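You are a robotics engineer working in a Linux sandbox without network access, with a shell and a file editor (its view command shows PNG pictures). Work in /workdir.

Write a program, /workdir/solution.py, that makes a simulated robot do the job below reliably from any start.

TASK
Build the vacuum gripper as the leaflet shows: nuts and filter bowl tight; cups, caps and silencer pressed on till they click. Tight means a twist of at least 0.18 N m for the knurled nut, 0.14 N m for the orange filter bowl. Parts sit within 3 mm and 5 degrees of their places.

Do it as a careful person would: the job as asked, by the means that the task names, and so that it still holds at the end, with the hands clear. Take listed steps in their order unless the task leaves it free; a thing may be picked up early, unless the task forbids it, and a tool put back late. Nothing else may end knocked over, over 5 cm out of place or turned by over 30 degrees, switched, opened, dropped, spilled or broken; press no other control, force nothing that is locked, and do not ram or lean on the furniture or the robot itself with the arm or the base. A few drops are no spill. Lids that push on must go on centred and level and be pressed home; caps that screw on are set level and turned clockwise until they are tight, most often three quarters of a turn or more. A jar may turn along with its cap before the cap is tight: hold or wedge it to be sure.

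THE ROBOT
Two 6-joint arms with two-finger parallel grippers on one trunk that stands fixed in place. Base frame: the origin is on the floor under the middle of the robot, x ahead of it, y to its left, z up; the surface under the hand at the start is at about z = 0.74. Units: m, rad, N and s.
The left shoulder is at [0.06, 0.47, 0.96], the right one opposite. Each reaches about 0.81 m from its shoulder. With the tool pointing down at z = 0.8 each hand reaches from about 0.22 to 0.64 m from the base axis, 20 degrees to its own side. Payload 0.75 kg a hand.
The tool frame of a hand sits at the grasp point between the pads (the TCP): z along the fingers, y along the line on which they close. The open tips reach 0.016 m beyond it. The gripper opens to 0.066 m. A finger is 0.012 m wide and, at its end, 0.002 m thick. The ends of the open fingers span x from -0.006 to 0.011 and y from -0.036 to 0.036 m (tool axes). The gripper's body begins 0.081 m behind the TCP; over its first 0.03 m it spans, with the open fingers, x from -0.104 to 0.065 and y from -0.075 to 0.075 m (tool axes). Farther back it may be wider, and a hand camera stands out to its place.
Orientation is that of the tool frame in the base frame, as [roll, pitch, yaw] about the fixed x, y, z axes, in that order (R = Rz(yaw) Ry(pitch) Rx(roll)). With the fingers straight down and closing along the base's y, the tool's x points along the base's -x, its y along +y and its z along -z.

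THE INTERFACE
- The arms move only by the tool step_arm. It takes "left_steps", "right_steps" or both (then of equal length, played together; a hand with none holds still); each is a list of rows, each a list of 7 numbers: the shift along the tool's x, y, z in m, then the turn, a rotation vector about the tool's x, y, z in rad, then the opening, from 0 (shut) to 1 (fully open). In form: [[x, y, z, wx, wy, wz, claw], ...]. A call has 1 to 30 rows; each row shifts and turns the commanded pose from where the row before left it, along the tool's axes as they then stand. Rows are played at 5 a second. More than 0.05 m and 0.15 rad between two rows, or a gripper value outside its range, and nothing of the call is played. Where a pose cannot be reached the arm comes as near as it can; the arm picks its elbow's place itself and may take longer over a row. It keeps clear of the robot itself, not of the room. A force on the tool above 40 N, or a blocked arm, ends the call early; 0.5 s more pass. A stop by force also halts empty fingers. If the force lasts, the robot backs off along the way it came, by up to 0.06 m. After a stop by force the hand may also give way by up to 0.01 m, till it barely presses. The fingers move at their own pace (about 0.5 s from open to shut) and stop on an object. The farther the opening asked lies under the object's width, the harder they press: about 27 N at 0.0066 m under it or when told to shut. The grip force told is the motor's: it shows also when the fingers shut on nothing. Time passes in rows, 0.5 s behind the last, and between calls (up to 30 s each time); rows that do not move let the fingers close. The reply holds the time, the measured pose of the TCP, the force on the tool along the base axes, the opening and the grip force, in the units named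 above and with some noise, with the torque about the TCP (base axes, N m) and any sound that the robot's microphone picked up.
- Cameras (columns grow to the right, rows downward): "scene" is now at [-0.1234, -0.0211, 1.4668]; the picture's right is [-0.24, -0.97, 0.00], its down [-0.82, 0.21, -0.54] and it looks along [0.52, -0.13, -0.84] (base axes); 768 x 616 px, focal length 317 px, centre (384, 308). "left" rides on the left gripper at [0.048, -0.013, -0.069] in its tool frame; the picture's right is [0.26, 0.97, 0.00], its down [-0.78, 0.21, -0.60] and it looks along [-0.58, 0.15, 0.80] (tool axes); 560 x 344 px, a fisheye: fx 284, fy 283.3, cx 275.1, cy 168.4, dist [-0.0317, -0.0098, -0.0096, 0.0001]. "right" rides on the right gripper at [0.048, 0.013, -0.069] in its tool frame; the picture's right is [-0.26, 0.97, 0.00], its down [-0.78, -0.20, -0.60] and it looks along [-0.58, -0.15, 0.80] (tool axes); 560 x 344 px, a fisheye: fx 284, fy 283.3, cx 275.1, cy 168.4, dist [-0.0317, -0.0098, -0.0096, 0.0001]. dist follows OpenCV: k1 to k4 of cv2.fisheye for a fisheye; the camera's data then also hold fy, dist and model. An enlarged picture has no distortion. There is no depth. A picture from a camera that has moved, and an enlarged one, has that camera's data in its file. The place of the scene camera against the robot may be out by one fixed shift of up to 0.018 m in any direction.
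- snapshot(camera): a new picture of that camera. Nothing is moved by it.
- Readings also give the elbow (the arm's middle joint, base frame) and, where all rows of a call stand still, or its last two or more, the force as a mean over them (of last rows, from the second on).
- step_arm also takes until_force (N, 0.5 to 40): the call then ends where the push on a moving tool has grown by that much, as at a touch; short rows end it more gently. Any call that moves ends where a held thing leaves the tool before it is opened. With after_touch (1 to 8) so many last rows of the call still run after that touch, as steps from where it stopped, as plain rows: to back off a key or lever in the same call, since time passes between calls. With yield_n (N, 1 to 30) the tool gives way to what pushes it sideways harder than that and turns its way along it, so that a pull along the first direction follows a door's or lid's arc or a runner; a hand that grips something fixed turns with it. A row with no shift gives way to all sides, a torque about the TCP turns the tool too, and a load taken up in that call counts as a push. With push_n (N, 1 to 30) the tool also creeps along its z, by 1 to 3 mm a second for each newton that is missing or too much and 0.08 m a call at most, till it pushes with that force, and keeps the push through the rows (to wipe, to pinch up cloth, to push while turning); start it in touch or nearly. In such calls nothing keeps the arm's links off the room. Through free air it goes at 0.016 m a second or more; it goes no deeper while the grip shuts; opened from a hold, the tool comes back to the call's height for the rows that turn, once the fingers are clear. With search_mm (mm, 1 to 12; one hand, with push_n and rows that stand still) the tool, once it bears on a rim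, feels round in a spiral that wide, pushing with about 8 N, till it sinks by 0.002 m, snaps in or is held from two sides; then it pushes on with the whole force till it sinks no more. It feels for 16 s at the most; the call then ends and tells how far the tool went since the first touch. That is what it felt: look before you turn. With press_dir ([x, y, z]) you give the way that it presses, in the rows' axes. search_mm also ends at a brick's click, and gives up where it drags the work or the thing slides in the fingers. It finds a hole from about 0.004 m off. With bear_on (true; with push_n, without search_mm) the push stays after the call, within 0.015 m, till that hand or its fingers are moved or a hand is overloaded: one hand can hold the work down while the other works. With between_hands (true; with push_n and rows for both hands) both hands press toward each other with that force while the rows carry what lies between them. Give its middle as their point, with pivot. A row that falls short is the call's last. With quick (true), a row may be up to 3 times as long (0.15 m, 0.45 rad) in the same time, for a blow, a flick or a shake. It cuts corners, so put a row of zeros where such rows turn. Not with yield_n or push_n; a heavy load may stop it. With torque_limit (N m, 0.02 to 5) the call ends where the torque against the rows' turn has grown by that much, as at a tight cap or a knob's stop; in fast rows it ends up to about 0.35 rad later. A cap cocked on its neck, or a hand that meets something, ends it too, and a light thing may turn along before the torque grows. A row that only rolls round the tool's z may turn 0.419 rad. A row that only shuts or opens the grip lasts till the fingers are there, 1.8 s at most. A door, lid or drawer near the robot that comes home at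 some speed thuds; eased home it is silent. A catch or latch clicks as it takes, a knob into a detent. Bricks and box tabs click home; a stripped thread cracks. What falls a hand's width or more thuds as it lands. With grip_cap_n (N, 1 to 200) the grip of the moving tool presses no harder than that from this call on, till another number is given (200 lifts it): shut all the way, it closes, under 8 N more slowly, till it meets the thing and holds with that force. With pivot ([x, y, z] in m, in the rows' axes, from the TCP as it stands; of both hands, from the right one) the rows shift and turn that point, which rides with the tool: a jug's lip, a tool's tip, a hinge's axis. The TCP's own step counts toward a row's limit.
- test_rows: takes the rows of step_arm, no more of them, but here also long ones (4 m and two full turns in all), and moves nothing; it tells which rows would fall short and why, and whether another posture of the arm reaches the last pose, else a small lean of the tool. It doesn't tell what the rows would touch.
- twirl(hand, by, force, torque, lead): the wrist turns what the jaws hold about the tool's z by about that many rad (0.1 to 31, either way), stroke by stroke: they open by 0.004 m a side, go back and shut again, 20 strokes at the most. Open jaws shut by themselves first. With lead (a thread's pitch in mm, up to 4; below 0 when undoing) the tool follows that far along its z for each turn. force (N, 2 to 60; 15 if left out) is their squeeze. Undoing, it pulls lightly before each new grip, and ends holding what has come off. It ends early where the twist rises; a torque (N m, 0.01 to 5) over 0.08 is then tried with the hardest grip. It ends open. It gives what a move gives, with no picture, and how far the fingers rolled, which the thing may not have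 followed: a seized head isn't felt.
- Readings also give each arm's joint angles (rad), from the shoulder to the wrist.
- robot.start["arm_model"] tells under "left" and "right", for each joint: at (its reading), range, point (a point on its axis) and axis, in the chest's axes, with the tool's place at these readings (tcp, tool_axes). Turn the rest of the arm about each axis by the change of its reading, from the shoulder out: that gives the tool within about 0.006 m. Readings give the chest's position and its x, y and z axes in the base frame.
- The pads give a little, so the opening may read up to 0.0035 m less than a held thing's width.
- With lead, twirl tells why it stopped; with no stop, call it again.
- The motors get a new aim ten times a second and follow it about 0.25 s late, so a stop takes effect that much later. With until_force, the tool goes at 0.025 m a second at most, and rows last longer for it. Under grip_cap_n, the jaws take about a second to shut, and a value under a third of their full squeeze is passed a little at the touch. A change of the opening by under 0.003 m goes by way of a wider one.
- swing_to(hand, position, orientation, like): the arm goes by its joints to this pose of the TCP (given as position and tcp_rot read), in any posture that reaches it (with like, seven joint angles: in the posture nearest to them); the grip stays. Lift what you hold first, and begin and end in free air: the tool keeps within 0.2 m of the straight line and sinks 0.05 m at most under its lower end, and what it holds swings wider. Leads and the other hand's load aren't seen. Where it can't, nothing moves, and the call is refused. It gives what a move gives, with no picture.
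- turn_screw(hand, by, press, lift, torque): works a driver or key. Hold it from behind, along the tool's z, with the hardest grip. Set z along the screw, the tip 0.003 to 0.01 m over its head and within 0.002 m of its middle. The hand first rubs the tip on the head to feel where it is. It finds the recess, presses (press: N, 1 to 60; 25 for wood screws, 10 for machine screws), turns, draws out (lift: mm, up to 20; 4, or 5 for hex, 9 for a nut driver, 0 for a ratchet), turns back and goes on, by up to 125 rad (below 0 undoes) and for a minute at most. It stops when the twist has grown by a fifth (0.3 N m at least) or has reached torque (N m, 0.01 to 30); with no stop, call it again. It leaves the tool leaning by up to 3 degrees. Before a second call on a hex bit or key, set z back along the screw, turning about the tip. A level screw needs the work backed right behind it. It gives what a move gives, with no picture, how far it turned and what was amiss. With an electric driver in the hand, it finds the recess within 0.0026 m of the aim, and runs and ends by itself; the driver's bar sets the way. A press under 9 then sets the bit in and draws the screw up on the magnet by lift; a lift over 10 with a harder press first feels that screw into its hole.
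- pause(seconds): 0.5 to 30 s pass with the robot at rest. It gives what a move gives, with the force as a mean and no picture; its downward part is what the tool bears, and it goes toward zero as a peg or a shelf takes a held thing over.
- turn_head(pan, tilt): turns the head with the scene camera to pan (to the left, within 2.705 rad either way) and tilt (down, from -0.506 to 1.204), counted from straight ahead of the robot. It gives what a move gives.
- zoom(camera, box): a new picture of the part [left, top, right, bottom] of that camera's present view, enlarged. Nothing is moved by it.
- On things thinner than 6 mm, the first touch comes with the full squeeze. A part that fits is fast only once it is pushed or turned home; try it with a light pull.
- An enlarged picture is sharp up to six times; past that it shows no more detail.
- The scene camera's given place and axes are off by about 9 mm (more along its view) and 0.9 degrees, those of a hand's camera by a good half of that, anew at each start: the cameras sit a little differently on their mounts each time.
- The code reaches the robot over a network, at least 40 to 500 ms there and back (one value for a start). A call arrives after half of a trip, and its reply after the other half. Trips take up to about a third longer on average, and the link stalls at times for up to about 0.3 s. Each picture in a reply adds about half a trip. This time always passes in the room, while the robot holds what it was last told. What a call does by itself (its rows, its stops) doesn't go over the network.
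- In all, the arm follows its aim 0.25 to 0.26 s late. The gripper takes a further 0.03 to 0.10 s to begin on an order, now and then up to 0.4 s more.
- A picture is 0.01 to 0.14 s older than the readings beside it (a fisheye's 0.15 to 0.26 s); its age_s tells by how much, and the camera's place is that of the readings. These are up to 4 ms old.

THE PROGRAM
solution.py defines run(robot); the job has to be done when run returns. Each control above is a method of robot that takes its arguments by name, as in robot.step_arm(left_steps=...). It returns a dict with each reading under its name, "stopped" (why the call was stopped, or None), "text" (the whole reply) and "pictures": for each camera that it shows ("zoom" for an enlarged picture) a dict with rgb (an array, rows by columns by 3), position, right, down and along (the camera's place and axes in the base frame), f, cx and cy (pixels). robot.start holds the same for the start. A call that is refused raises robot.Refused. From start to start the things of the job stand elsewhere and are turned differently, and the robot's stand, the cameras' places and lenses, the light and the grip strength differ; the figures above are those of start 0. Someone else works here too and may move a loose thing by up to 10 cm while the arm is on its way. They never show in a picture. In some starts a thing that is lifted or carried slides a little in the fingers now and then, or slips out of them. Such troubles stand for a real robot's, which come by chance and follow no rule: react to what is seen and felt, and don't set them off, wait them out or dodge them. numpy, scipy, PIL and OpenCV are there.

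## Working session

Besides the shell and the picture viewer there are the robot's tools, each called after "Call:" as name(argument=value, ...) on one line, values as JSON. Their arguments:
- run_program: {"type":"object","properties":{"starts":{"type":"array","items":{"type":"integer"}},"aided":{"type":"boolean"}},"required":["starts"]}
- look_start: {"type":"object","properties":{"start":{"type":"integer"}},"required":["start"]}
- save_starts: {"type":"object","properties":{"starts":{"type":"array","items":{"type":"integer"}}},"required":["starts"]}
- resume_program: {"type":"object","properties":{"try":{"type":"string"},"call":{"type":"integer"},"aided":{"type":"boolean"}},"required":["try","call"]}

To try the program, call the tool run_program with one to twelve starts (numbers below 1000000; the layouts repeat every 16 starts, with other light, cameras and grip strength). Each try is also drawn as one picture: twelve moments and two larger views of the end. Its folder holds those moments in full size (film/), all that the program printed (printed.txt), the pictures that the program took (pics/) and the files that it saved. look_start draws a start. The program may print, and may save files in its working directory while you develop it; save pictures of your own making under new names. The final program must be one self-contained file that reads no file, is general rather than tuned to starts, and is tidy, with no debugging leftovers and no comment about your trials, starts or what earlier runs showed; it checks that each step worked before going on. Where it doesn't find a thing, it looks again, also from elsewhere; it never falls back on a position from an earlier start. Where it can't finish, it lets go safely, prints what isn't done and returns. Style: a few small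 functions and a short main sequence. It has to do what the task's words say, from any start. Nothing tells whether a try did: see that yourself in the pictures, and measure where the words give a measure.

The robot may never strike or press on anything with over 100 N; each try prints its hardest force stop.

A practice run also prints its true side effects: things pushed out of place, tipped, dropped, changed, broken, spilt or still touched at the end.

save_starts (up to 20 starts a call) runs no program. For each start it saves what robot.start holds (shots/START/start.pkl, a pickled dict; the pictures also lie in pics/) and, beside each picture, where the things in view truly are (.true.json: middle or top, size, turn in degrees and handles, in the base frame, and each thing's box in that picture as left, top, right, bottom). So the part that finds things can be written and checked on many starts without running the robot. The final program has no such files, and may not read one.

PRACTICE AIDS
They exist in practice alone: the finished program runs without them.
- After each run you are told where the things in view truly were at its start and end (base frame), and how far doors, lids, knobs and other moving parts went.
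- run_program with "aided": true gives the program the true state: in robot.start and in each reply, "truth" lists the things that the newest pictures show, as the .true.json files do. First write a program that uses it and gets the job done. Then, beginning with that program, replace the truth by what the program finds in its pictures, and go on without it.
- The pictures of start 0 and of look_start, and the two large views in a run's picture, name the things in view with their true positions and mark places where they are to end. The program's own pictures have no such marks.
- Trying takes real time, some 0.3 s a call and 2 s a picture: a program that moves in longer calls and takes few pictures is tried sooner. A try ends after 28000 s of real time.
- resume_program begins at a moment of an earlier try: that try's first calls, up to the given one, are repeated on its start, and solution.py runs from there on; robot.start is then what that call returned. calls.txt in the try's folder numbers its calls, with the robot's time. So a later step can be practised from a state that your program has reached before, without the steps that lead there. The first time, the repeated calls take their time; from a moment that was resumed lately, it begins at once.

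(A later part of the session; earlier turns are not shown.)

```bash
cd /workdir; ls; wc -l dev/*.py; cat chk.sh
```

```text
chk.sh
dev
pics
runs
shots
solution.py
start0
  214 dev/arm.py
   46 dev/arm0.py
   38 dev/ba.py
   36 dev/ba_finger.py
   38 dev/ba_finger2.py
   48 dev/ba_parts.py
   63 dev/ba_plate.py
   56 dev/base.py
   68 dev/bench.py
   18 dev/du.py
   40 dev/exp_job1.py
   31 dev/feas.py
   73 dev/fit.py
  217 dev/geo.py
  136 dev/job.py
   19 dev/kin.py
  107 dev/model.py
   58 dev/plan.py
  121 dev/sight.py
   14 dev/trueplates.py
 1441 total
cd /tmp && python3 -c "
import runpy; runpy.run_path('/workdir/solution.py'); print('ok')"
```

```bash
cd /workdir/dev; cat geo.py model.py
```

```text
import cv2
import numpy as np
from scipy.spatial import ConvexHull
from scipy.spatial.transform import Rotation

MM = 0.001
UP = np.array([0.0, 0.0, 1.0])


# ---------------------------------------------------------------- geometry

def unit(v):
    v = np.asarray(v, float)
    return v / (np.linalg.norm(v, axis=-1, keepdims=True) + 1e-12)


def rot(v):
    v = np.array(v, float)
    return Rotation.from_rotvec(v.reshape(-1, 3)).as_matrix().reshape(*v.shape, 3)


def about(axis, angle):
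    """Rotations about the x, y or z axis (0, 1, 2)."""
    return rot(np.multiply.outer(angle, np.eye(3)[axis]))


def rotvec(R):
    return Rotation.from_matrix(R).as_rotvec()


def frame(R=None, p=(0, 0, 0)):
    R = np.eye(3) if R is None else R
    T = np.zeros((*R.shape[:-2], 4, 4))
    T[..., :3, :3], T[..., :3, 3], T[..., 3, 3] = R, p, 1
    return T


def inv(T):
    return np.linalg.inv(T)


def apply(T, P):
    return np.asarray(P) @ T[:3, :3].T + T[:3, 3]


def shifted(T, shift):
    return frame(None, shift) @ T


def grid(*axes):
    return np.stack(np.meshgrid(*axes, indexing="ij"), -1).reshape(-1, len(axes))


def steps(span, step):
    return step * np.arange(-round(span / step), round(span / step) + 1)


def nudge(T, x):
    """T shifted by x[:3] and turned about its own origin by x[3:], both in the outer axes."""
    return frame(rot(x[3:]) @ T[:3, :3], T[:3, 3] + x[:3])


def gap(A, B):
    """The x for which nudge(A, x) is B."""
    return np.r_[B[:3, 3] - A[:3, 3], rotvec(B[:3, :3] @ A[:3, :3].T)]


def turn_between(a, b):
    """The rotation vector of the shortest turn from direction a to direction b."""
    c = np.cross(a, b)
    if np.linalg.norm(c) < 1e-9:
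        return np.zeros(3) if np.dot(a, b) > 0 else np.pi * unit(np.cross(a, [0.6, 0.8, 0.01]))
    return unit(c) * np.arctan2(np.linalg.norm(c), np.dot(a, b))


def along(axis, p):
    """A frame at p whose z is the given axis."""
    return frame(rot(turn_between(UP, axis)), p)


class View:
    """One picture with its lens; T is the camera's pose as the robot reads it."""

    def __init__(self, pic):
        self.rgb = np.asarray(pic["rgb"], np.float32)
        axes = np.column_stack([pic["right"], pic["down"], pic["along"]])
        self.T = frame(Rotation.from_matrix(axes).as_matrix(), pic["position"])
        self.f = np.array([pic["f"], pic.get("fy", pic["f"])])
        self.c = np.array([pic["cx"], pic["cy"]]) - 0.5
        self.k = pic["dist"] if pic.get("model") == "fisheye" else None
        self.smooth = {}

    def bend(self, angle):
        return angle * np.polyval([*self.k[::-1], 1.0], angle ** 2)

    def project(self, P):
        P = np.asarray(P, float)
        if self.k is None:
            return P[..., :2] / np.maximum(P[..., 2:], 1e-4) * self.f + self.c
        r = np.linalg.norm(P[..., :2], axis=-1, keepdims=True) + 1e-12
        return P[..., :2] / r * self.bend(np.minimum(np.arctan2(r, P[..., 2:]), 1.2)) * self.f + self.c

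    def rays(self, uv):
        m = (np.asarray(uv, float) - self.c) / self.f
        r = np.linalg.norm(m, axis=-1, keepdims=True) + 1e-12
        if self.k is None:
            angle = np.arctan(r)
        else:
            table = np.linspace(0, 1.25, 400)
            angle = np.interp(r, self.bend(table), table)
        return np.concatenate([m / r * np.sin(angle), np.cos(angle)], axis=-1)

    def holds(self, uv, margin=3):
        h, w = self.rgb.shape[:2]
        ok = (uv[..., 0] > margin) & (uv[..., 0] < w - 1 - margin) & (uv[..., 1] > margin) & (uv[..., 1] < h - 1 - margin)
        return ok if self.k is None else ok & (np.linalg.norm((uv - self.c) / self.f, axis=-1) < 0.95)

    def colours(self, uv, blur=0.7):
        if blur not in self.smooth:
            self.smooth[blur] = cv2.GaussianBlur(self.rgb, (0, 0), blur)
        flat = np.asarray(uv, np.float32).reshape(-1, 2)
        grid = np.resize(flat, (len(flat) // 1000 + 1, 1000, 2))
        out = cv2.remap(self.smooth[blur], grid, None, cv2.INTER_LINEAR, borderMode=cv2.BORDER_REPLICATE)
        return out.reshape(-1, 3)[:len(flat)].reshape(*np.shape(uv)[:-1], 3)


class Solid:
    """A turned shape about z. Its profile (radius, height in mm) runs from the foot round the outside to the top and
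    down any bore; corners listed in `faint` make no edge worth following."""

    CELL = 0.1 * MM

    def __init__(self, profile, faint=()):
        self.profile = np.array(profile, float) * MM
        self.faint = faint
        self.radius = self.profile[:, 0].max()
        self.low, self.high = self.profile[:, 1].min(), self.profile[:, 1].max()
        self.middle = np.array([0, 0, (self.low + self.high) / 2])
        self.reach = np.hypot(self.radius, (self.high - self.low) / 2)
        cells = np.round((self.profile - [0, self.low]) / self.CELL).astype(np.int32) + [0, 4]
        filled = cv2.fillPoly(np.zeros(cells.max(0)[::-1] + 5, np.uint8), [cells], 1)
        self.filled = cv2.erode(filled, np.ones((3, 3), np.uint8)) > 0

    def contains(self, P):
        r = np.round(np.hypot(P[..., 0], P[..., 1]) / self.CELL).astype(int)
        z = np.round((P[..., 2] - self.low) / self.CELL).astype(int) + 4
        return self.filled[np.clip(z, 0, self.filled.shape[0] - 1), np.minimum(r, self.filled.shape[1] - 1)]

    def hides(self, P, eye):
        """Which of the points P this shape hides from the eye."""
        d = unit(eye - P)
        nearest = ((self.middle - P) * d).sum(1)
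        miss = np.linalg.norm(P + nearest[:, None] * d - self.middle, axis=1)
        near = (miss < self.reach) & (nearest > -self.reach)
        start = np.maximum(nearest[near] - self.reach, 0.3 * MM)
        s = np.linspace(start, nearest[near] + self.reach, 60).T
        hidden = np.zeros(len(P), bool)
        hidden[near] = self.contains(P[near, None] + s[..., None] * d[near, None]).any(1)
        return hidden

    def edges(self, eye, step):
        """Points on the rims and outlines that the eye sees, and the direction of the edge at each."""
        points, tangents = [], []
        for i, (r, z) in enumerate(self.profile):
            if r > 0 and i not in self.faint:
                t = np.linspace(0, 2 * np.pi, max(12, int(2 * np.pi * r / step)), endpoint=False)
                points.append(np.column_stack([r * np.cos(t), r * np.sin(t), z + 0 * t]))
                tangents.append(np.column_stack([-np.sin(t), np.cos(t), 0 * t]))
        rho, phi = np.hypot(eye[0], eye[1]) + 1e-9, np.arctan2(eye[1], eye[0])
        for (r0, z0), (r1, z1) in zip(self.profile, self.profile[1:]):
            if z1 - z0 < 1.5 * MM:
                continue
            cos = (r0 + (r1 - r0) * (eye[2] - z0) / (z1 - z0)) / rho
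            if abs(cos) < 1:
                n = max(2, int(np.hypot(r1 - r0, z1 - z0) / step))
                s = (np.arange(n)[:, None] + 0.5) / n
                for t in phi + np.arccos(cos) * np.array([-1, 1]):
                    a, b = (np.array([r * np.cos(t), r * np.sin(t), z]) for r, z in ((r0, z0), (r1, z1)))
                    points.append(a + s * (b - a))
                    tangents.append(np.tile(unit(b - a), (n, 1)))
        P, D = np.vstack(points), np.vstack(tangents)
        seen = ~self.hides(P, eye)
        return P[seen], D[seen]


def line_edges(corners, step):
    points, tangents = [], []
    for a, b in zip(corners, corners[1:]):
        n = max(2, int(np.linalg.norm(b - a) / step))
        points.append(a + (np.arange(n)[:, None] + 0.5) / n * (b - a))
        tangents.append(np.tile(unit(b - a), (n, 1)))
    return np.vstack(points), np.vstack(tangents)


def edge_normals(view, P, D):
    uv = view.project(P)
    t = unit(view.project(P + 1e-4 * D) - uv)
    return uv, np.column_stack([-t[:, 1], t[:, 0]])


def edge_strength(view, uv, normals, reach, blur=0.7):
    """How sharply the colour changes across each edge point, at half-pixel steps up to `reach` either side."""
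    offsets = np.arange(-reach, reach + 0.01, 0.5)
    wide = np.r_[offsets[0] - 0.5, offsets, offsets[-1] + 0.5]
    c = view.colours(uv[:, None] + wide[None, :, None] * normals[:, None], blur)
    return offsets, np.linalg.norm(c[:, 2:] - c[:, :-2], axis=2)


def nearest_edges(view, uv, normals, spread):
    """For each point: the offset in pixels of the likeliest edge along its normal, and a weight from 0 to 1."""
    offsets, g = edge_strength(view, uv, normals, np.ceil(2.5 * spread) + 1, 0.7 if spread < 3 else 1.2)
    peak = (g[:, 1:-1] >= g[:, :-2]) & (g[:, 1:-1] > g[:, 2:])
    merit = np.tanh(g[:, 1:-1] / 25) * peak * np.exp(-0.5 * (offsets[1:-1] / (1.5 * spread)) ** 2)
    k = merit.argmax(1) + 1
    a, b, c = (g[np.arange(len(g)), k + i] for i in (-1, 0, 1))
    fine = np.clip(0.25 * (a - c) / np.minimum(a - 2 * b + c, -1e-6), -0.3, 0.3)
    return offsets[k] + fine, np.clip((b - 4) / 12, 0, 1) * (merit.max(1) > 0)
from geo import *

# ---------------------------------------------------------------- the things, in mm

PLATE_TOP, MAT_TOP, TABLE_TOP = 0.766, 0.748, 0.740
STUDS = [(x, y) for y in (38, -38) for x in (-75, 75)]
NIPPLES = [(0, 44), (0, -44)]
FILTER, EXHAUST = (-28, 0), (30, 0)

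STUD = Solid([(0, 0.2), (4.83, 0.2), (4.83, 14.57), (4.95, 14.57), (4.95, 28.07), (3.5, 29.85), (3.5, 38.36), (2.4, 40),
              (1.6, 40), (0, 40)], faint=(2,))
SCREW = Solid([(0, 0), (5.35, 0), (4.3, 0.55), (0, 0.55)])
NIPPLE = Solid([(0, 0), (6.5, 0), (6.5, 1.4), (6.5, 2.8), (6.5, 4.2), (4.2, 4.2), (4.2, 11.37), (3, 12.92), (1.86, 12.92),
                (0, 12.92)], faint=(1, 2, 3, 4, 5))
BOSS = Solid([(0, 0.2), (13.5, 0.2), (13.5, 7.1), (12.7, 7.92), (8.26, 7.92), (7.45, 7.1), (7.45, 0.3), (0, 0.3)])
PORT = Solid([(0, 0.2), (8, 0.2), (8, 7.27), (7, 7.75), (7, 10.4), (4.26, 10.5), (3.7, 9.5), (3.7, 3), (0, 3)], faint=(6, 7))
FITTINGS = [(solid, np.array([x, y, 0]) * MM) for solid, places in (
    (STUD, STUDS), (SCREW, [(x, y) for x in (-40, 40) for y in (-48, 48)]), (NIPPLE, NIPPLES), (BOSS, [FILTER]),
    (PORT, [EXHAUST])) for x, y in places]
PLATE_HALF = np.array([99.28, 59.08]) * MM
MAT_MIDDLE, MAT_HALF = np.array([0, -47.5]) * MM, np.array([398, 158.5]) * MM
PEGS = np.array([(x, y, 4.2, 6) for x in (-230, -170) for y in (53, -11)] + [(-300, 23.5, 11.5, 6), (200, -156, 8.5, 10)]
                + [(x, y, 3, 7) for x in (174.5, 252) for y in (63, -13.5)]) * MM
PAD = 10.5 * MM
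FINGER_OUTLINE = np.array([(-15.54, 2.79, -15), (-4.84, -0.28, 15.8), (4.84, -0.13, 16.2), (4.84, 1.4, 16.29),
                           (9.09, 11.08, -5)]) * MM


class Kind:
    """A kind of part: its shape, the height at which to hold it, its seats on the plate, the height of its foot where
    it meets its fitting and where it is home, and how it is made fast."""

    def __init__(self, name, solid, hold, seats, entry, home, finish, lying=90):
        self.name, self.solid, self.hold, self.finish = name, solid, hold * MM, finish
        self.seats, self.way_in = [np.array([x, y, home]) * MM for x, y in seats], (entry - home) * MM
        self.width, self.lying = 2 * solid.radius, np.radians(lying)


CARTRIDGE = Kind("filter cartridge", Solid([(0, 0), (6, 0), (7, 1), (7, 25), (6, 26), (0, 26)], faint=(1, 4)),
                 19, [FILTER], 8, 0.2, "set")
BOWL = Kind("filter bowl", Solid([(14, 0), (17.4, 0), (17.4, 12), (17, 12), (17, 31), (14, 33), (0, 33), (0, 30), (14, 30)],
                                 faint=(3, 8)), 22, [FILTER], 26, 0, "screw")
SPACER = Kind("spacer", Solid([(5.3, 0), (9.4, 0), (9.4, 15.6), (9, 16), (5.75, 16), (5.3, 15.5)], faint=(0, 2, 5)),
              10, STUDS, 40, 0, "set")
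NUT = Kind("nut", Solid([(5.2, 0), (8, 0), (8, 3), (13.25, 3), (13.25, 12), (5.2, 12)], faint=(0, 1, 2)),
           8.5, STUDS, 40, 16, "screw")
CAP = Kind("cap", Solid([(4.45, 0), (7.95, 0), (7.95, 14.5), (6.45, 16), (0, 16), (0, 10), (4.45, 10)], faint=(6,)),
           10, NIPPLES, 13, 4, "click")
SILENCER = Kind("silencer", Solid([(0, 0), (3.7, 0), (3.7, 8), (7, 8), (8, 9.4), (8, 33.8), (6.55, 36), (0, 36)], faint=(2, 3)),
                26, [EXHAUST], 10.5, 2.5, "click")
CUP = Kind("cup", Solid([(4.2, 0), (8, 0), (8.65, 0.7), (8.65, 9.4), (18, 12.9), (18, 14), (12, 17.7), (20, 24.6), (20, 26),
                         (18.9, 26), (11, 19.5), (3.65, 18)], faint=(1, 9)), 24, STUDS, 40, 30, "click", lying=54)
KINDS = [CARTRIDGE, BOWL, SPACER, NUT, CAP, SILENCER, CUP]


def plate_edges(eye, step, solids=FITTINGS):
    corners = np.array([(-1, -1), (1, -1), (1, 1), (-1, 1), (-1, -1)]) * PLATE_HALF
    found = [line_edges(np.column_stack([corners, np.full(5, -0.9 * MM)]), 3 * step)]
    for solid, p in solids:
        P, D = solid.edges(eye - p, step)
        found.append((P + p, D))
    P, D = (np.vstack(x) for x in zip(*found))
    seen = np.ones(len(P), bool)
    for solid, p in solids:
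        if solid.high > 3 * MM:
            seen &= ~solid.hides(P - p, eye - p)
    return P[seen], D[seen]


def finger_edges(width):
    """The outline of both fingertips, running so that each edge's normal in a picture points out of the finger."""
    P, D = line_edges(FINGER_OUTLINE + [0, width / 2, 0], 0.7 * MM)
    return np.vstack([P, P * [1, -1, 1]]), np.vstack([-D, D * [1, -1, 1]])


def finger_blocks(width):
    """Each finger as two convex blocks: their corners in the hand's frame."""
    tip = [(x, y, 16.3) for x in (-4.9, 4.9) for y in (-0.3, 1.4)] + [(x, y, -45) for x in (-26, 17) for y in (5.7, 29)]
    root = [(x, y, z) for x, z in ((-24, -40), (14, -24), (27, -30), (33, -45), (33, -80), (-30, -80)) for y in (5.5, 29)]
    return [(np.array(block) * MM + [0, width / 2, 0]) * [1, side, 1] for block in (tip, root) for side in (1, -1)]


def past_fingers(P, eye, width, margin):
    """Which points (in the hand's frame) the eye sees past the fingers."""
    free = np.ones(len(P), bool)
    for block in finger_blocks(width):
        planes = ConvexHull(block).equations
        start, slope = planes[:, :3] @ eye + planes[:, 3] - margin, (P - eye) @ planes[:, :3].T
        with np.errstate(divide="ignore", invalid="ignore"):
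            crossing = -start / slope
        free &= np.where(slope < 0, crossing, 0).max(1) > np.where(slope >= 0, crossing, 1).min(1).clip(max=1)
    return free


def hand_points(width, camera_side):
    """Points all over the underside of the hand, and how far each is to keep from other things."""
    def lining(corners):
        hull = ConvexHull(corners)
        pairs = {tuple(sorted(face[[i, i - 1]])) for face in hull.simplices for i in range(3)}
        return np.vstack([line_edges(corners[list(pair)], 7 * MM)[0] for pair in pairs] + [corners])

    boxes = [((-33, 33), (-75, 75), (-105, -81)), ((-106, -58), (-24, 24), (-150, -100)), ((-35, 35), (-32, 32), (-210, -130))]
    camera = [(x, 13 * camera_side + y, z) for x, z in ((56, -63), (39, -75), (67, -79), (52, -92)) for y in (-12, 12)]
    P = np.vstack([lining(block) for block in finger_blocks(width) + [grid(*box) * MM for box in boxes] + [np.array(camera) * MM]])
    P = P[np.unique(np.round(P / (6 * MM)), axis=0, return_index=True)[1]]
    P = np.vstack([P, *(block[:4] for block in finger_blocks(width)[:2])])
    return P, np.interp(P[:, 2], [-0.1, -0.05, 0.016], [0.012, 0.006, 0.0005])
```

```bash
cd /workdir/dev; cat sight.py arm.py
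```

```text
from model import *

# ---------------------------------------------------------------- fitting shapes to pictures


def fit_edges(views, edges, T, spreads, sigma, free=None):
    """Move the pose T (thing in the camera's axes) till the thing's edges lie on those of the pictures.

    Gives the pose, the share of edge points that found their edge, and the pose's covariance."""
    prior, weight = T, np.linalg.inv(sigma) if np.ndim(sigma) == 2 else np.diag(1 / np.asarray(sigma, float) ** 2)
    for spread in spreads:
        P, D = edges(inv(T)[:3, 3])
        P, D = apply(T, P), D @ T[:3, :3].T
        open_to_view = (P[:, 2] > 0.01) & (True if free is None else free(P))
        J, r, sure = [], [], []
        for view in views:
            uv, n = edge_normals(view, P, D)
            use = view.holds(uv) & open_to_view
            if use.sum() > 3:
                off, weights = nearest_edges(view, uv[use], n[use], spread)
                slope = np.column_stack([((view.project(P[use] + e) - uv[use]) * n[use]).sum(1) for e in 1e-5 * np.eye(3)]) / 1e-5
                J.append(np.hstack([slope, np.cross(P[use] - T[:3, 3], slope)]))
                r.append(off)
                sure.append(weights)
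        if not J:
            return prior, 0.0, np.linalg.inv(weight)
        J, r, sure = np.vstack(J), np.concatenate(r), np.concatenate(sure)
        x, x0 = np.zeros(6), gap(T, prior)
        for _ in range(5):
            w = sure / (1 + ((r - J @ x) / (0.7 * spread)) ** 2) ** 2 / spread ** 2 / 4
            H = J.T @ (J * w[:, None]) + weight
            x = np.linalg.solve(H, J.T @ (w * r) + weight @ x0)
        T = nudge(T, x)
    return T, np.mean((np.abs(r - J @ x) < spreads[-1]) * sure), np.linalg.inv(H)


def best_move(view, P, D, moves, blur):
    """Of the given moves (4 x 4 each), the one that best lays the edge points P on the picture's edges."""
    uv, n = edge_normals(view, P, D)
    use = view.holds(uv, -30)
    uv = view.project(np.einsum("tij,pj->tpi", moves[:, :3, :3], P[use]) + moves[:, None, :3, 3])
    across = n[use] * max(1, 0.7 * blur)
    step = np.linalg.norm(view.colours(uv + across, blur) - view.colours(uv - across, blur), axis=2)
    return moves[(np.tanh(step / 25) * view.holds(uv)).sum(1).argmax()]


def fit_fingers(view, width, mount):
    """The camera's true pose in the frame of the fingers, from their dark tips in its picture."""
    P, D = finger_edges(width)
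    T = inv(mount)
    shifts = grid(*[steps(0.02, 0.0018)] * 3)
    _, n = edge_normals(view, apply(T, P[::3]), D[::3] @ T[:3, :3].T)
    uv = view.project(apply(T, P[::3]) + shifts[:, None])
    outside, inside = (view.colours(uv + side * 4 * n, 2.0).max(2) + 10 for side in (1, -1))
    score, fits = np.tanh(np.log(outside / inside)).mean(1), []
    for _ in range(5):
        shift = shifts[score.argmax()]
        score[np.linalg.norm(shifts - shift, axis=1) < 0.003] = -1
        fits.append(fit_edges([view], lambda eye: (P, D), nudge(T, np.r_[shift, 0, 0, 0]), [7, 5, 4, 3, 2, 1.5, 1, 1],
                              [0.005] * 3 + [0.008] * 3))
    T, share, _ = max(fits, key=lambda fit: fit[1])
    return inv(T), share


def top_view(views, eye, z, xs, ys):
    """The level plane at height z as the views show it, over the grid xs by ys."""
    P = apply(inv(eye), grid(xs, ys, [z]))
    picture, nearest = np.zeros((len(P), 3), np.float32), np.full(len(P), np.inf)
    for view in views:
        uv = view.project(P)
        off_centre = np.abs(uv / view.rgb.shape[1::-1] - 0.5).max(1)
        use = view.holds(uv) & (off_centre < nearest)
        if use.any():
            picture[use], nearest[use] = view.colours(uv[use]), off_centre[use]
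    return picture.reshape(len(xs), len(ys), 3)


def find_plate(views):
    """Roughly, the plate's pose in the scene camera's axes: a grey oblong on the blue-green mat."""
    eye, cell = views[0].T, 0.002
    xs, ys = np.arange(0.2, 0.8, cell), np.arange(-0.6, 0.6, cell)
    rgb = top_view(views, eye, PLATE_TOP, xs, ys)
    teal = (rgb[..., 1] + rgb[..., 2] - 2 * rgb[..., 0]) / (rgb.sum(2) + 30)
    teal = np.float32(teal > 0.6 * np.percentile(teal, 85))
    found = []
    for yaw in steps(0.6, 0.05) - np.pi / 2:
        local = np.abs(grid(steps(0.14, cell), steps(0.14, cell)) @ rot([0, 0, yaw])[:2, :2])
        out = (local - PLATE_HALF).max(1).reshape(141, 141)
        inner, ring = (out < 0) & (out > -0.02), (out > 0) & (out < 0.025)
        score = cv2.filter2D(teal, -1, ring / ring.sum() - inner / inner.sum())
        i, j = np.unravel_index(score.argmax(), score.shape)
        found.append((score.max(), yaw, xs[i], ys[j]))
    _, yaw, x, y = max(found)
    return inv(eye) @ frame(rot([0, 0, yaw]), [x, y, PLATE_TOP])


def seek_plate(views, T, solids, turn, depth, free=None):
    """Fit the plate from a guess T that may be off by the angle `turn`, as the camera sees it, and by `depth`."""
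    view, ray, distance = views[0], unit(T[:3, 3]), np.linalg.norm(T[:3, 3])
    pixel, fits = distance / view.f[0], []
    across = steps(turn, 3 / view.f[0])
    moves = frame(rot(grid(across, across, steps(max(turn, 0.03), 0.035)) @ along(ray, 0)[:3, :3].T))
    for shift in (0, -depth, depth):
        guess = nudge(T, np.r_[shift * ray, 0, 0, 0])
        P, D = plate_edges(inv(guess)[:3, 3], 6 * pixel, solids)
        guess = best_move(view, apply(guess, P), D @ guess[:3, :3].T, moves, 1.5) @ guess
        fits.append(fit_edges(views, lambda eye: plate_edges(eye, 3 * pixel, solids), guess,
                              [8, 8, 6, 6, 4, 4, 3, 2, 1.5, 1, 1], [0.02] * 3 + [max(0.015, turn / 2)] * 3, free))
        if fits[-1][1] > 0.6:
            break
    return max(fits, key=lambda fit: fit[1])


def seek_part(view, solid, T, moves, doubt, free):
    """Fit a part from a guess T that may be off by any of the moves; `doubt` is how far it may then stray."""
    pixel = np.linalg.norm(T[:3, 3]) / view.f[0]
    P, D = solid.edges(inv(T)[:3, 3], MM)
    P, D = apply(T, P), D @ T[:3, :3].T
    blur = max(1.5, round(0.4 * MM / pixel, 1))
    T = best_move(view, P[free(P)], D[free(P)], moves, blur) @ T
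    return fit_edges([view], lambda eye: solid.edges(eye, 2.5 * pixel), T, blur * np.array([2.5, 2, 1.5, 1, 0.8, 0.7]), doubt, free)
from sight import *

# ---------------------------------------------------------------- the arms

JOINTS = [0, 1, 3, 4, 5, 6]
SAFE_HEIGHT = 0.885
RUN_UP = np.array([0.012, 0.05, 0.03, 0.02, 0.03, 0.02])


class Trouble(Exception):
    """A step did not go as it should."""


def tool_axes(heading, tilt, roll=0.0):
    """Fingers down, then tipped forward by `tilt` toward `heading`; the camera is on the side of the shoulder."""
    return about(2, heading) @ about(1, np.pi - tilt) @ about(2, roll)


class Chain:
    """An arm as waist, dip of the upper arm, bend of the elbow, and roll, pitch and roll of the wrist."""

    def __init__(self, model, chest):
        points = np.array([*model["point"], model["tcp"]])[[1, 3, 5, 7]] + chest
        self.shoulder, self.links = points[0], np.linalg.norm(np.diff(points, axis=0), axis=1)
        self.signs = np.where([1, 0, 0, 1, 0, 1], np.sign(model["axis"][0][2]), 1)
        at = np.array(model["at"])[JOINTS] * self.signs
        self.zero = at - self.joints(frame(np.transpose(model["tool_axes"]), points[3]), at[3])
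        self.zero[3:] = 0
        self.low, self.high = np.array(model["range"])[JOINTS].T - self.zero

    def pose(self, q):
        upper = about(2, q[0]) @ about(1, q[1])
        fore = upper @ about(1, q[2])
        R = fore @ about(0, q[3]) @ about(1, q[4]) @ about(0, q[5]) @ about(1, np.pi / 2)
        return frame(R, self.shoulder + self.links @ [upper[:, 0], fore[:, 0], R[:, 2]])

    def joints(self, T, roll=0.0):
        """The joints for one pose or many, with the forearm rolled less than a quarter turn from `roll`."""
        a, b, c = self.links
        x, y, z = np.moveaxis(T[..., :3, 3] - c * T[..., :3, 2] - self.shoulder, -1, 0)
        bend = np.arccos(np.clip((x * x + y * y + z * z - a * a - b * b) / (2 * a * b), -1, 1))
        waist, dip = np.arctan2(y, x), -np.arctan2(z, np.hypot(x, y)) - np.arctan2(b * np.sin(bend), a + b * np.cos(bend))
        W = about(1, -dip - bend) @ about(2, -waist) @ T[..., :3, :3] @ about(1, -np.pi / 2)
        s = np.where(np.cos(np.arctan2(W[..., 1, 0], -W[..., 2, 0]) - roll) > 0, 1, -1)
        return np.stack([waist, dip, bend, np.arctan2(s * W[..., 1, 0], -s * W[..., 2, 0]),
                         s * np.arccos(np.clip(W[..., 0, 0], -1, 1)), np.arctan2(s * W[..., 0, 1], s * W[..., 0, 2])], -1)


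class Arm:
    """One arm with its camera. Poses are those of the real fingers in the bench's frame: the arm learns how they
    differ from its readings (a shift of its foot, an offset in each joint, a shift of the hand) from the plate."""

    def __init__(self, robot, side, plate):
        self.robot, self.side, self.centre = robot, side, frame(None, plate[:3, 3])
        self.trace, self.load, self.held = [], None, None
        self.chain = Chain(robot.start["arm_model"][side], robot.start["chest position"])
        self.errors = np.r_[np.zeros(12), 0.0033, 0, -0.001, np.zeros(3)]
        self.doubt = np.diag(np.r_[0.02, 0.02, 0.008, 0.005, 0.005, 0.02, 0.01, 0.01, 0.01, 0.04, 0.04, 0.03,
                                   [0.002] * 3, [0.008] * 3] ** 2)
        self.note(robot.start)
        self.aim, self.lag, self.opening = self.q, np.zeros(6), 0.066
        self.lens = View(robot.start["pictures"][side])
        self.mount = inv(self.hand) @ self.lens.T

    def note(self, reply):
        self.reply = reply
        reading = frame(Rotation.from_euler("xyz", reply[self.side + "_tcp_rot"]).as_matrix(), reply[self.side + "_position"])
        self.q = self.chain.joints(reading, reply[self.side + "_joint angles"][4] * self.chain.signs[3])
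        self.width = reply[self.side + "_gripper_width"]
        self.force = np.array(reply[self.side + "_contact_force"])

    def foot(self, errors):
        return nudge(self.centre, errors[:6]) @ inv(self.centre)

    def hand_at(self, q, errors=None):
        errors = self.errors if errors is None else errors
        return self.foot(errors) @ self.chain.pose(q + errors[6:12]) @ nudge(np.eye(4), errors[12:])

    def joints_for(self, hand, roll=0.0):
        tool = inv(self.foot(self.errors)) @ hand @ inv(nudge(np.eye(4), self.errors[12:]))
        return self.chain.joints(tool, roll) - self.errors[6:12]

    @property
    def hand(self):
        return self.hand_at(self.q)

    @property
    def eye(self):
        return self.hand @ self.mount

    @property
    def shoulder(self):
        return apply(self.foot(self.errors), self.chain.shoulder)

    def heading(self, p):
        return np.arctan2(*(p[:2] - self.shoulder[:2])[::-1])

    def strain(self, hands):
        """How awkward each pose is for the arm: 0 at ease, 1 at the edge of what it can hold well."""
        q = self.joints_for(hands)
        spare = np.minimum(self.chain.high - q, q - self.chain.low) / [0.3, 0.1, 0.3, 0.3, 0.3, 0.3]
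        bend, roll, pitch = np.moveaxis(q[..., 2:5], -1, 0)
        return np.max([1.4 - spare.min(-1), (0.75 - bend) / 0.27, (abs(roll) - 0.6) / 0.7, (0.7 - pitch) / 0.35, 0 * bend], axis=0)

    def within_reach(self, hand):
        """The pose, drawn back toward the shoulder as far as its reach requires."""
        wrist = apply(hand, [0, 0, -self.chain.links[2]]) - self.shoulder
        level = wrist * [1, 1, 0]
        return shifted(hand, -unit(level) * max(0, np.linalg.norm(level) - np.sqrt(0.588 ** 2 - wrist[2] ** 2)))

    def miss(self, hand):
        return gap(self.hand, hand)

    def learn(self, plate, seen, doubt):
        """Take in that the camera sees the plate at the pose `seen`, with that covariance."""
        def surprise(errors):
            return gap(inv(self.hand_at(self.q, errors) @ self.mount) @ plate, seen)

        self.doubt += np.diag(np.r_[3e-4, 3e-4, 1e-4, 0, 0, 1e-3, [4e-4] * 3, [1.5e-3] * 3, np.zeros(6)] ** 2)
        noise = doubt + np.diag(np.r_[[1.5e-4] * 3, [1.5e-3] * 3] ** 2)
        errors = self.errors
        for _ in range(3):
            left = surprise(errors)
            J = np.column_stack([left - surprise(errors + e) for e in 1e-5 * np.eye(18)]) / 1e-5
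            gain = self.doubt @ J.T @ np.linalg.inv(J @ self.doubt @ J.T + noise)
            errors = self.errors + gain @ (left + J @ (errors - self.errors))
        self.errors, self.doubt = errors, self.doubt - gain @ J @ self.doubt

    def swing(self, hand):
        self.aim = self.joints_for(hand) + self.lag
        T, like = self.chain.pose(self.aim), np.insert((self.aim + self.chain.zero) * self.chain.signs, 2, 0)
        self.note(self.robot.swing_to(hand=self.side, position=T[:3, 3].tolist(), like=like.tolist(),
                                      orientation=Rotation.from_matrix(T[:3, :3]).as_euler("xyz").tolist()))

    def play(self, aims, pace=0.2, **options):
        """Send the motors through these joint aims, on straight lines; a repeated aim is a row at rest."""
        rows, T = [], self.chain.pose(self.aim)
        for q in aims:
            start, way = T, gap(T, self.chain.pose(q))
            n = int(max(np.linalg.norm(way[:3]) / (0.2 * pace), np.linalg.norm(way[3:]) / 0.14)) + 1
            for i in range(1, n + 1):
                row = inv(T) @ nudge(start, way * i / n)
                rows.append([*row[:3, 3].tolist(), *rotvec(row[:3, :3]).tolist(), float(np.clip(self.opening / 0.066, 0, 1))])
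                T = T @ row
        for i in range(0, len(rows), 30):
            self.note(self.robot.step_arm(**{self.side + "_steps": rows[i:i + 30]}, **options))
            if "out of reach" in self.reply["text"] or self.reply["stopped"] and not options:
                self.aim = self.q
                raise Trouble("the arm was held up")
        self.aim = aims[-1]

    def move(self, *hands, **options):
        aims, q = [], self.q
        for hand in hands:
            q = self.joints_for(hand, q[3])
            if q[2] < 0.3:
                raise Trouble("a pose is out of reach")
            aims.append(q + self.lag)
        self.play(aims, **options)

    def raised(self, hand, by=None):
        """The pose lifted by so much, or else to the height at which the hand and its load clear everything."""
        return self.within_reach(shifted(hand, UP * (max(0, SAFE_HEIGHT - hand[2, 3]) if by is None else by)))

    def travel(self, goal):
        """Up, across and down to the goal."""
        start, end = (self.joints_for(self.raised(hand)) for hand in (self.hand, goal))
        across = np.linspace(start, end, int(np.abs(end - start).max() / 0.15) + 2)
        self.move(self.raised(self.hand, np.clip(SAFE_HEIGHT - self.hand[2, 3], 0, 0.04)),
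                  *(self.raised(self.hand_at(q)) for q in across), goal)
        self.lag = np.clip(self.aim - self.q, -0.08, 0.08)

    def settle(self, hand, onward, within=0.0008):
        """Come to rest at this pose with every joint already running the way it has to for the move `onward`, so
        that friction drags on each of them the same way each time, and the lag found can be allowed for."""
        q = self.joints_for(hand, self.q[3])
        way = np.where(self.joints_for(shifted(hand, onward), q[3]) >= q, 1, -1)
        for _ in range(4):
            self.play([q + self.lag - way * RUN_UP, q + self.lag], pace=0.1)
            self.lag = np.clip(self.aim - self.q, -0.08, 0.08)
            self.trace.append(self.miss(hand))
            if np.linalg.norm(self.miss(hand)[:3]) < within:
                break

    def grip(self, opening, **options):
        self.opening = opening
        self.play([self.aim], **options)

    def press(self, force, rows=1, **options):
        """Push straight down with this force."""
        self.play([self.aim] * rows, push_n=force, press_dir=(-self.hand[2, :3]).tolist(), **options)
        self.aim = self.q + self.lag

    def snapshot(self):
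        return View(self.robot.snapshot(camera=self.side)["pictures"][self.side])

    def zoom(self, middle, size):
        u, v = np.clip(middle, size / 2, np.array([560, 344]) - size / 2)
        box = [float(x) for x in (u - size / 2, v - size / 2, u + size / 2, v + size / 2)]
        return View(self.robot.zoom(camera=self.side, box=box)["pictures"]["zoom"])

    def sees(self, P):
        """Which points, in the camera's axes, are not behind the fingers."""
        return past_fingers(apply(self.mount, P), self.mount[:3, 3], self.width, 0.3 * MM)

    def sees_past_load(self, P):
        if self.load is None:
            return self.sees(P)
        eye = inv(self.held) @ self.mount
        return self.sees(P) & ~self.load.kind.solid.hides(apply(eye, P), eye[:3, 3])

    def viewpoint(self, p, R, distance):
        """The hand's pose, with the axes R, from which the camera sees p just beyond the fingertips."""
        return frame(R, p - R @ apply(self.mount, distance * unit([0, -0.24, 1])))
```

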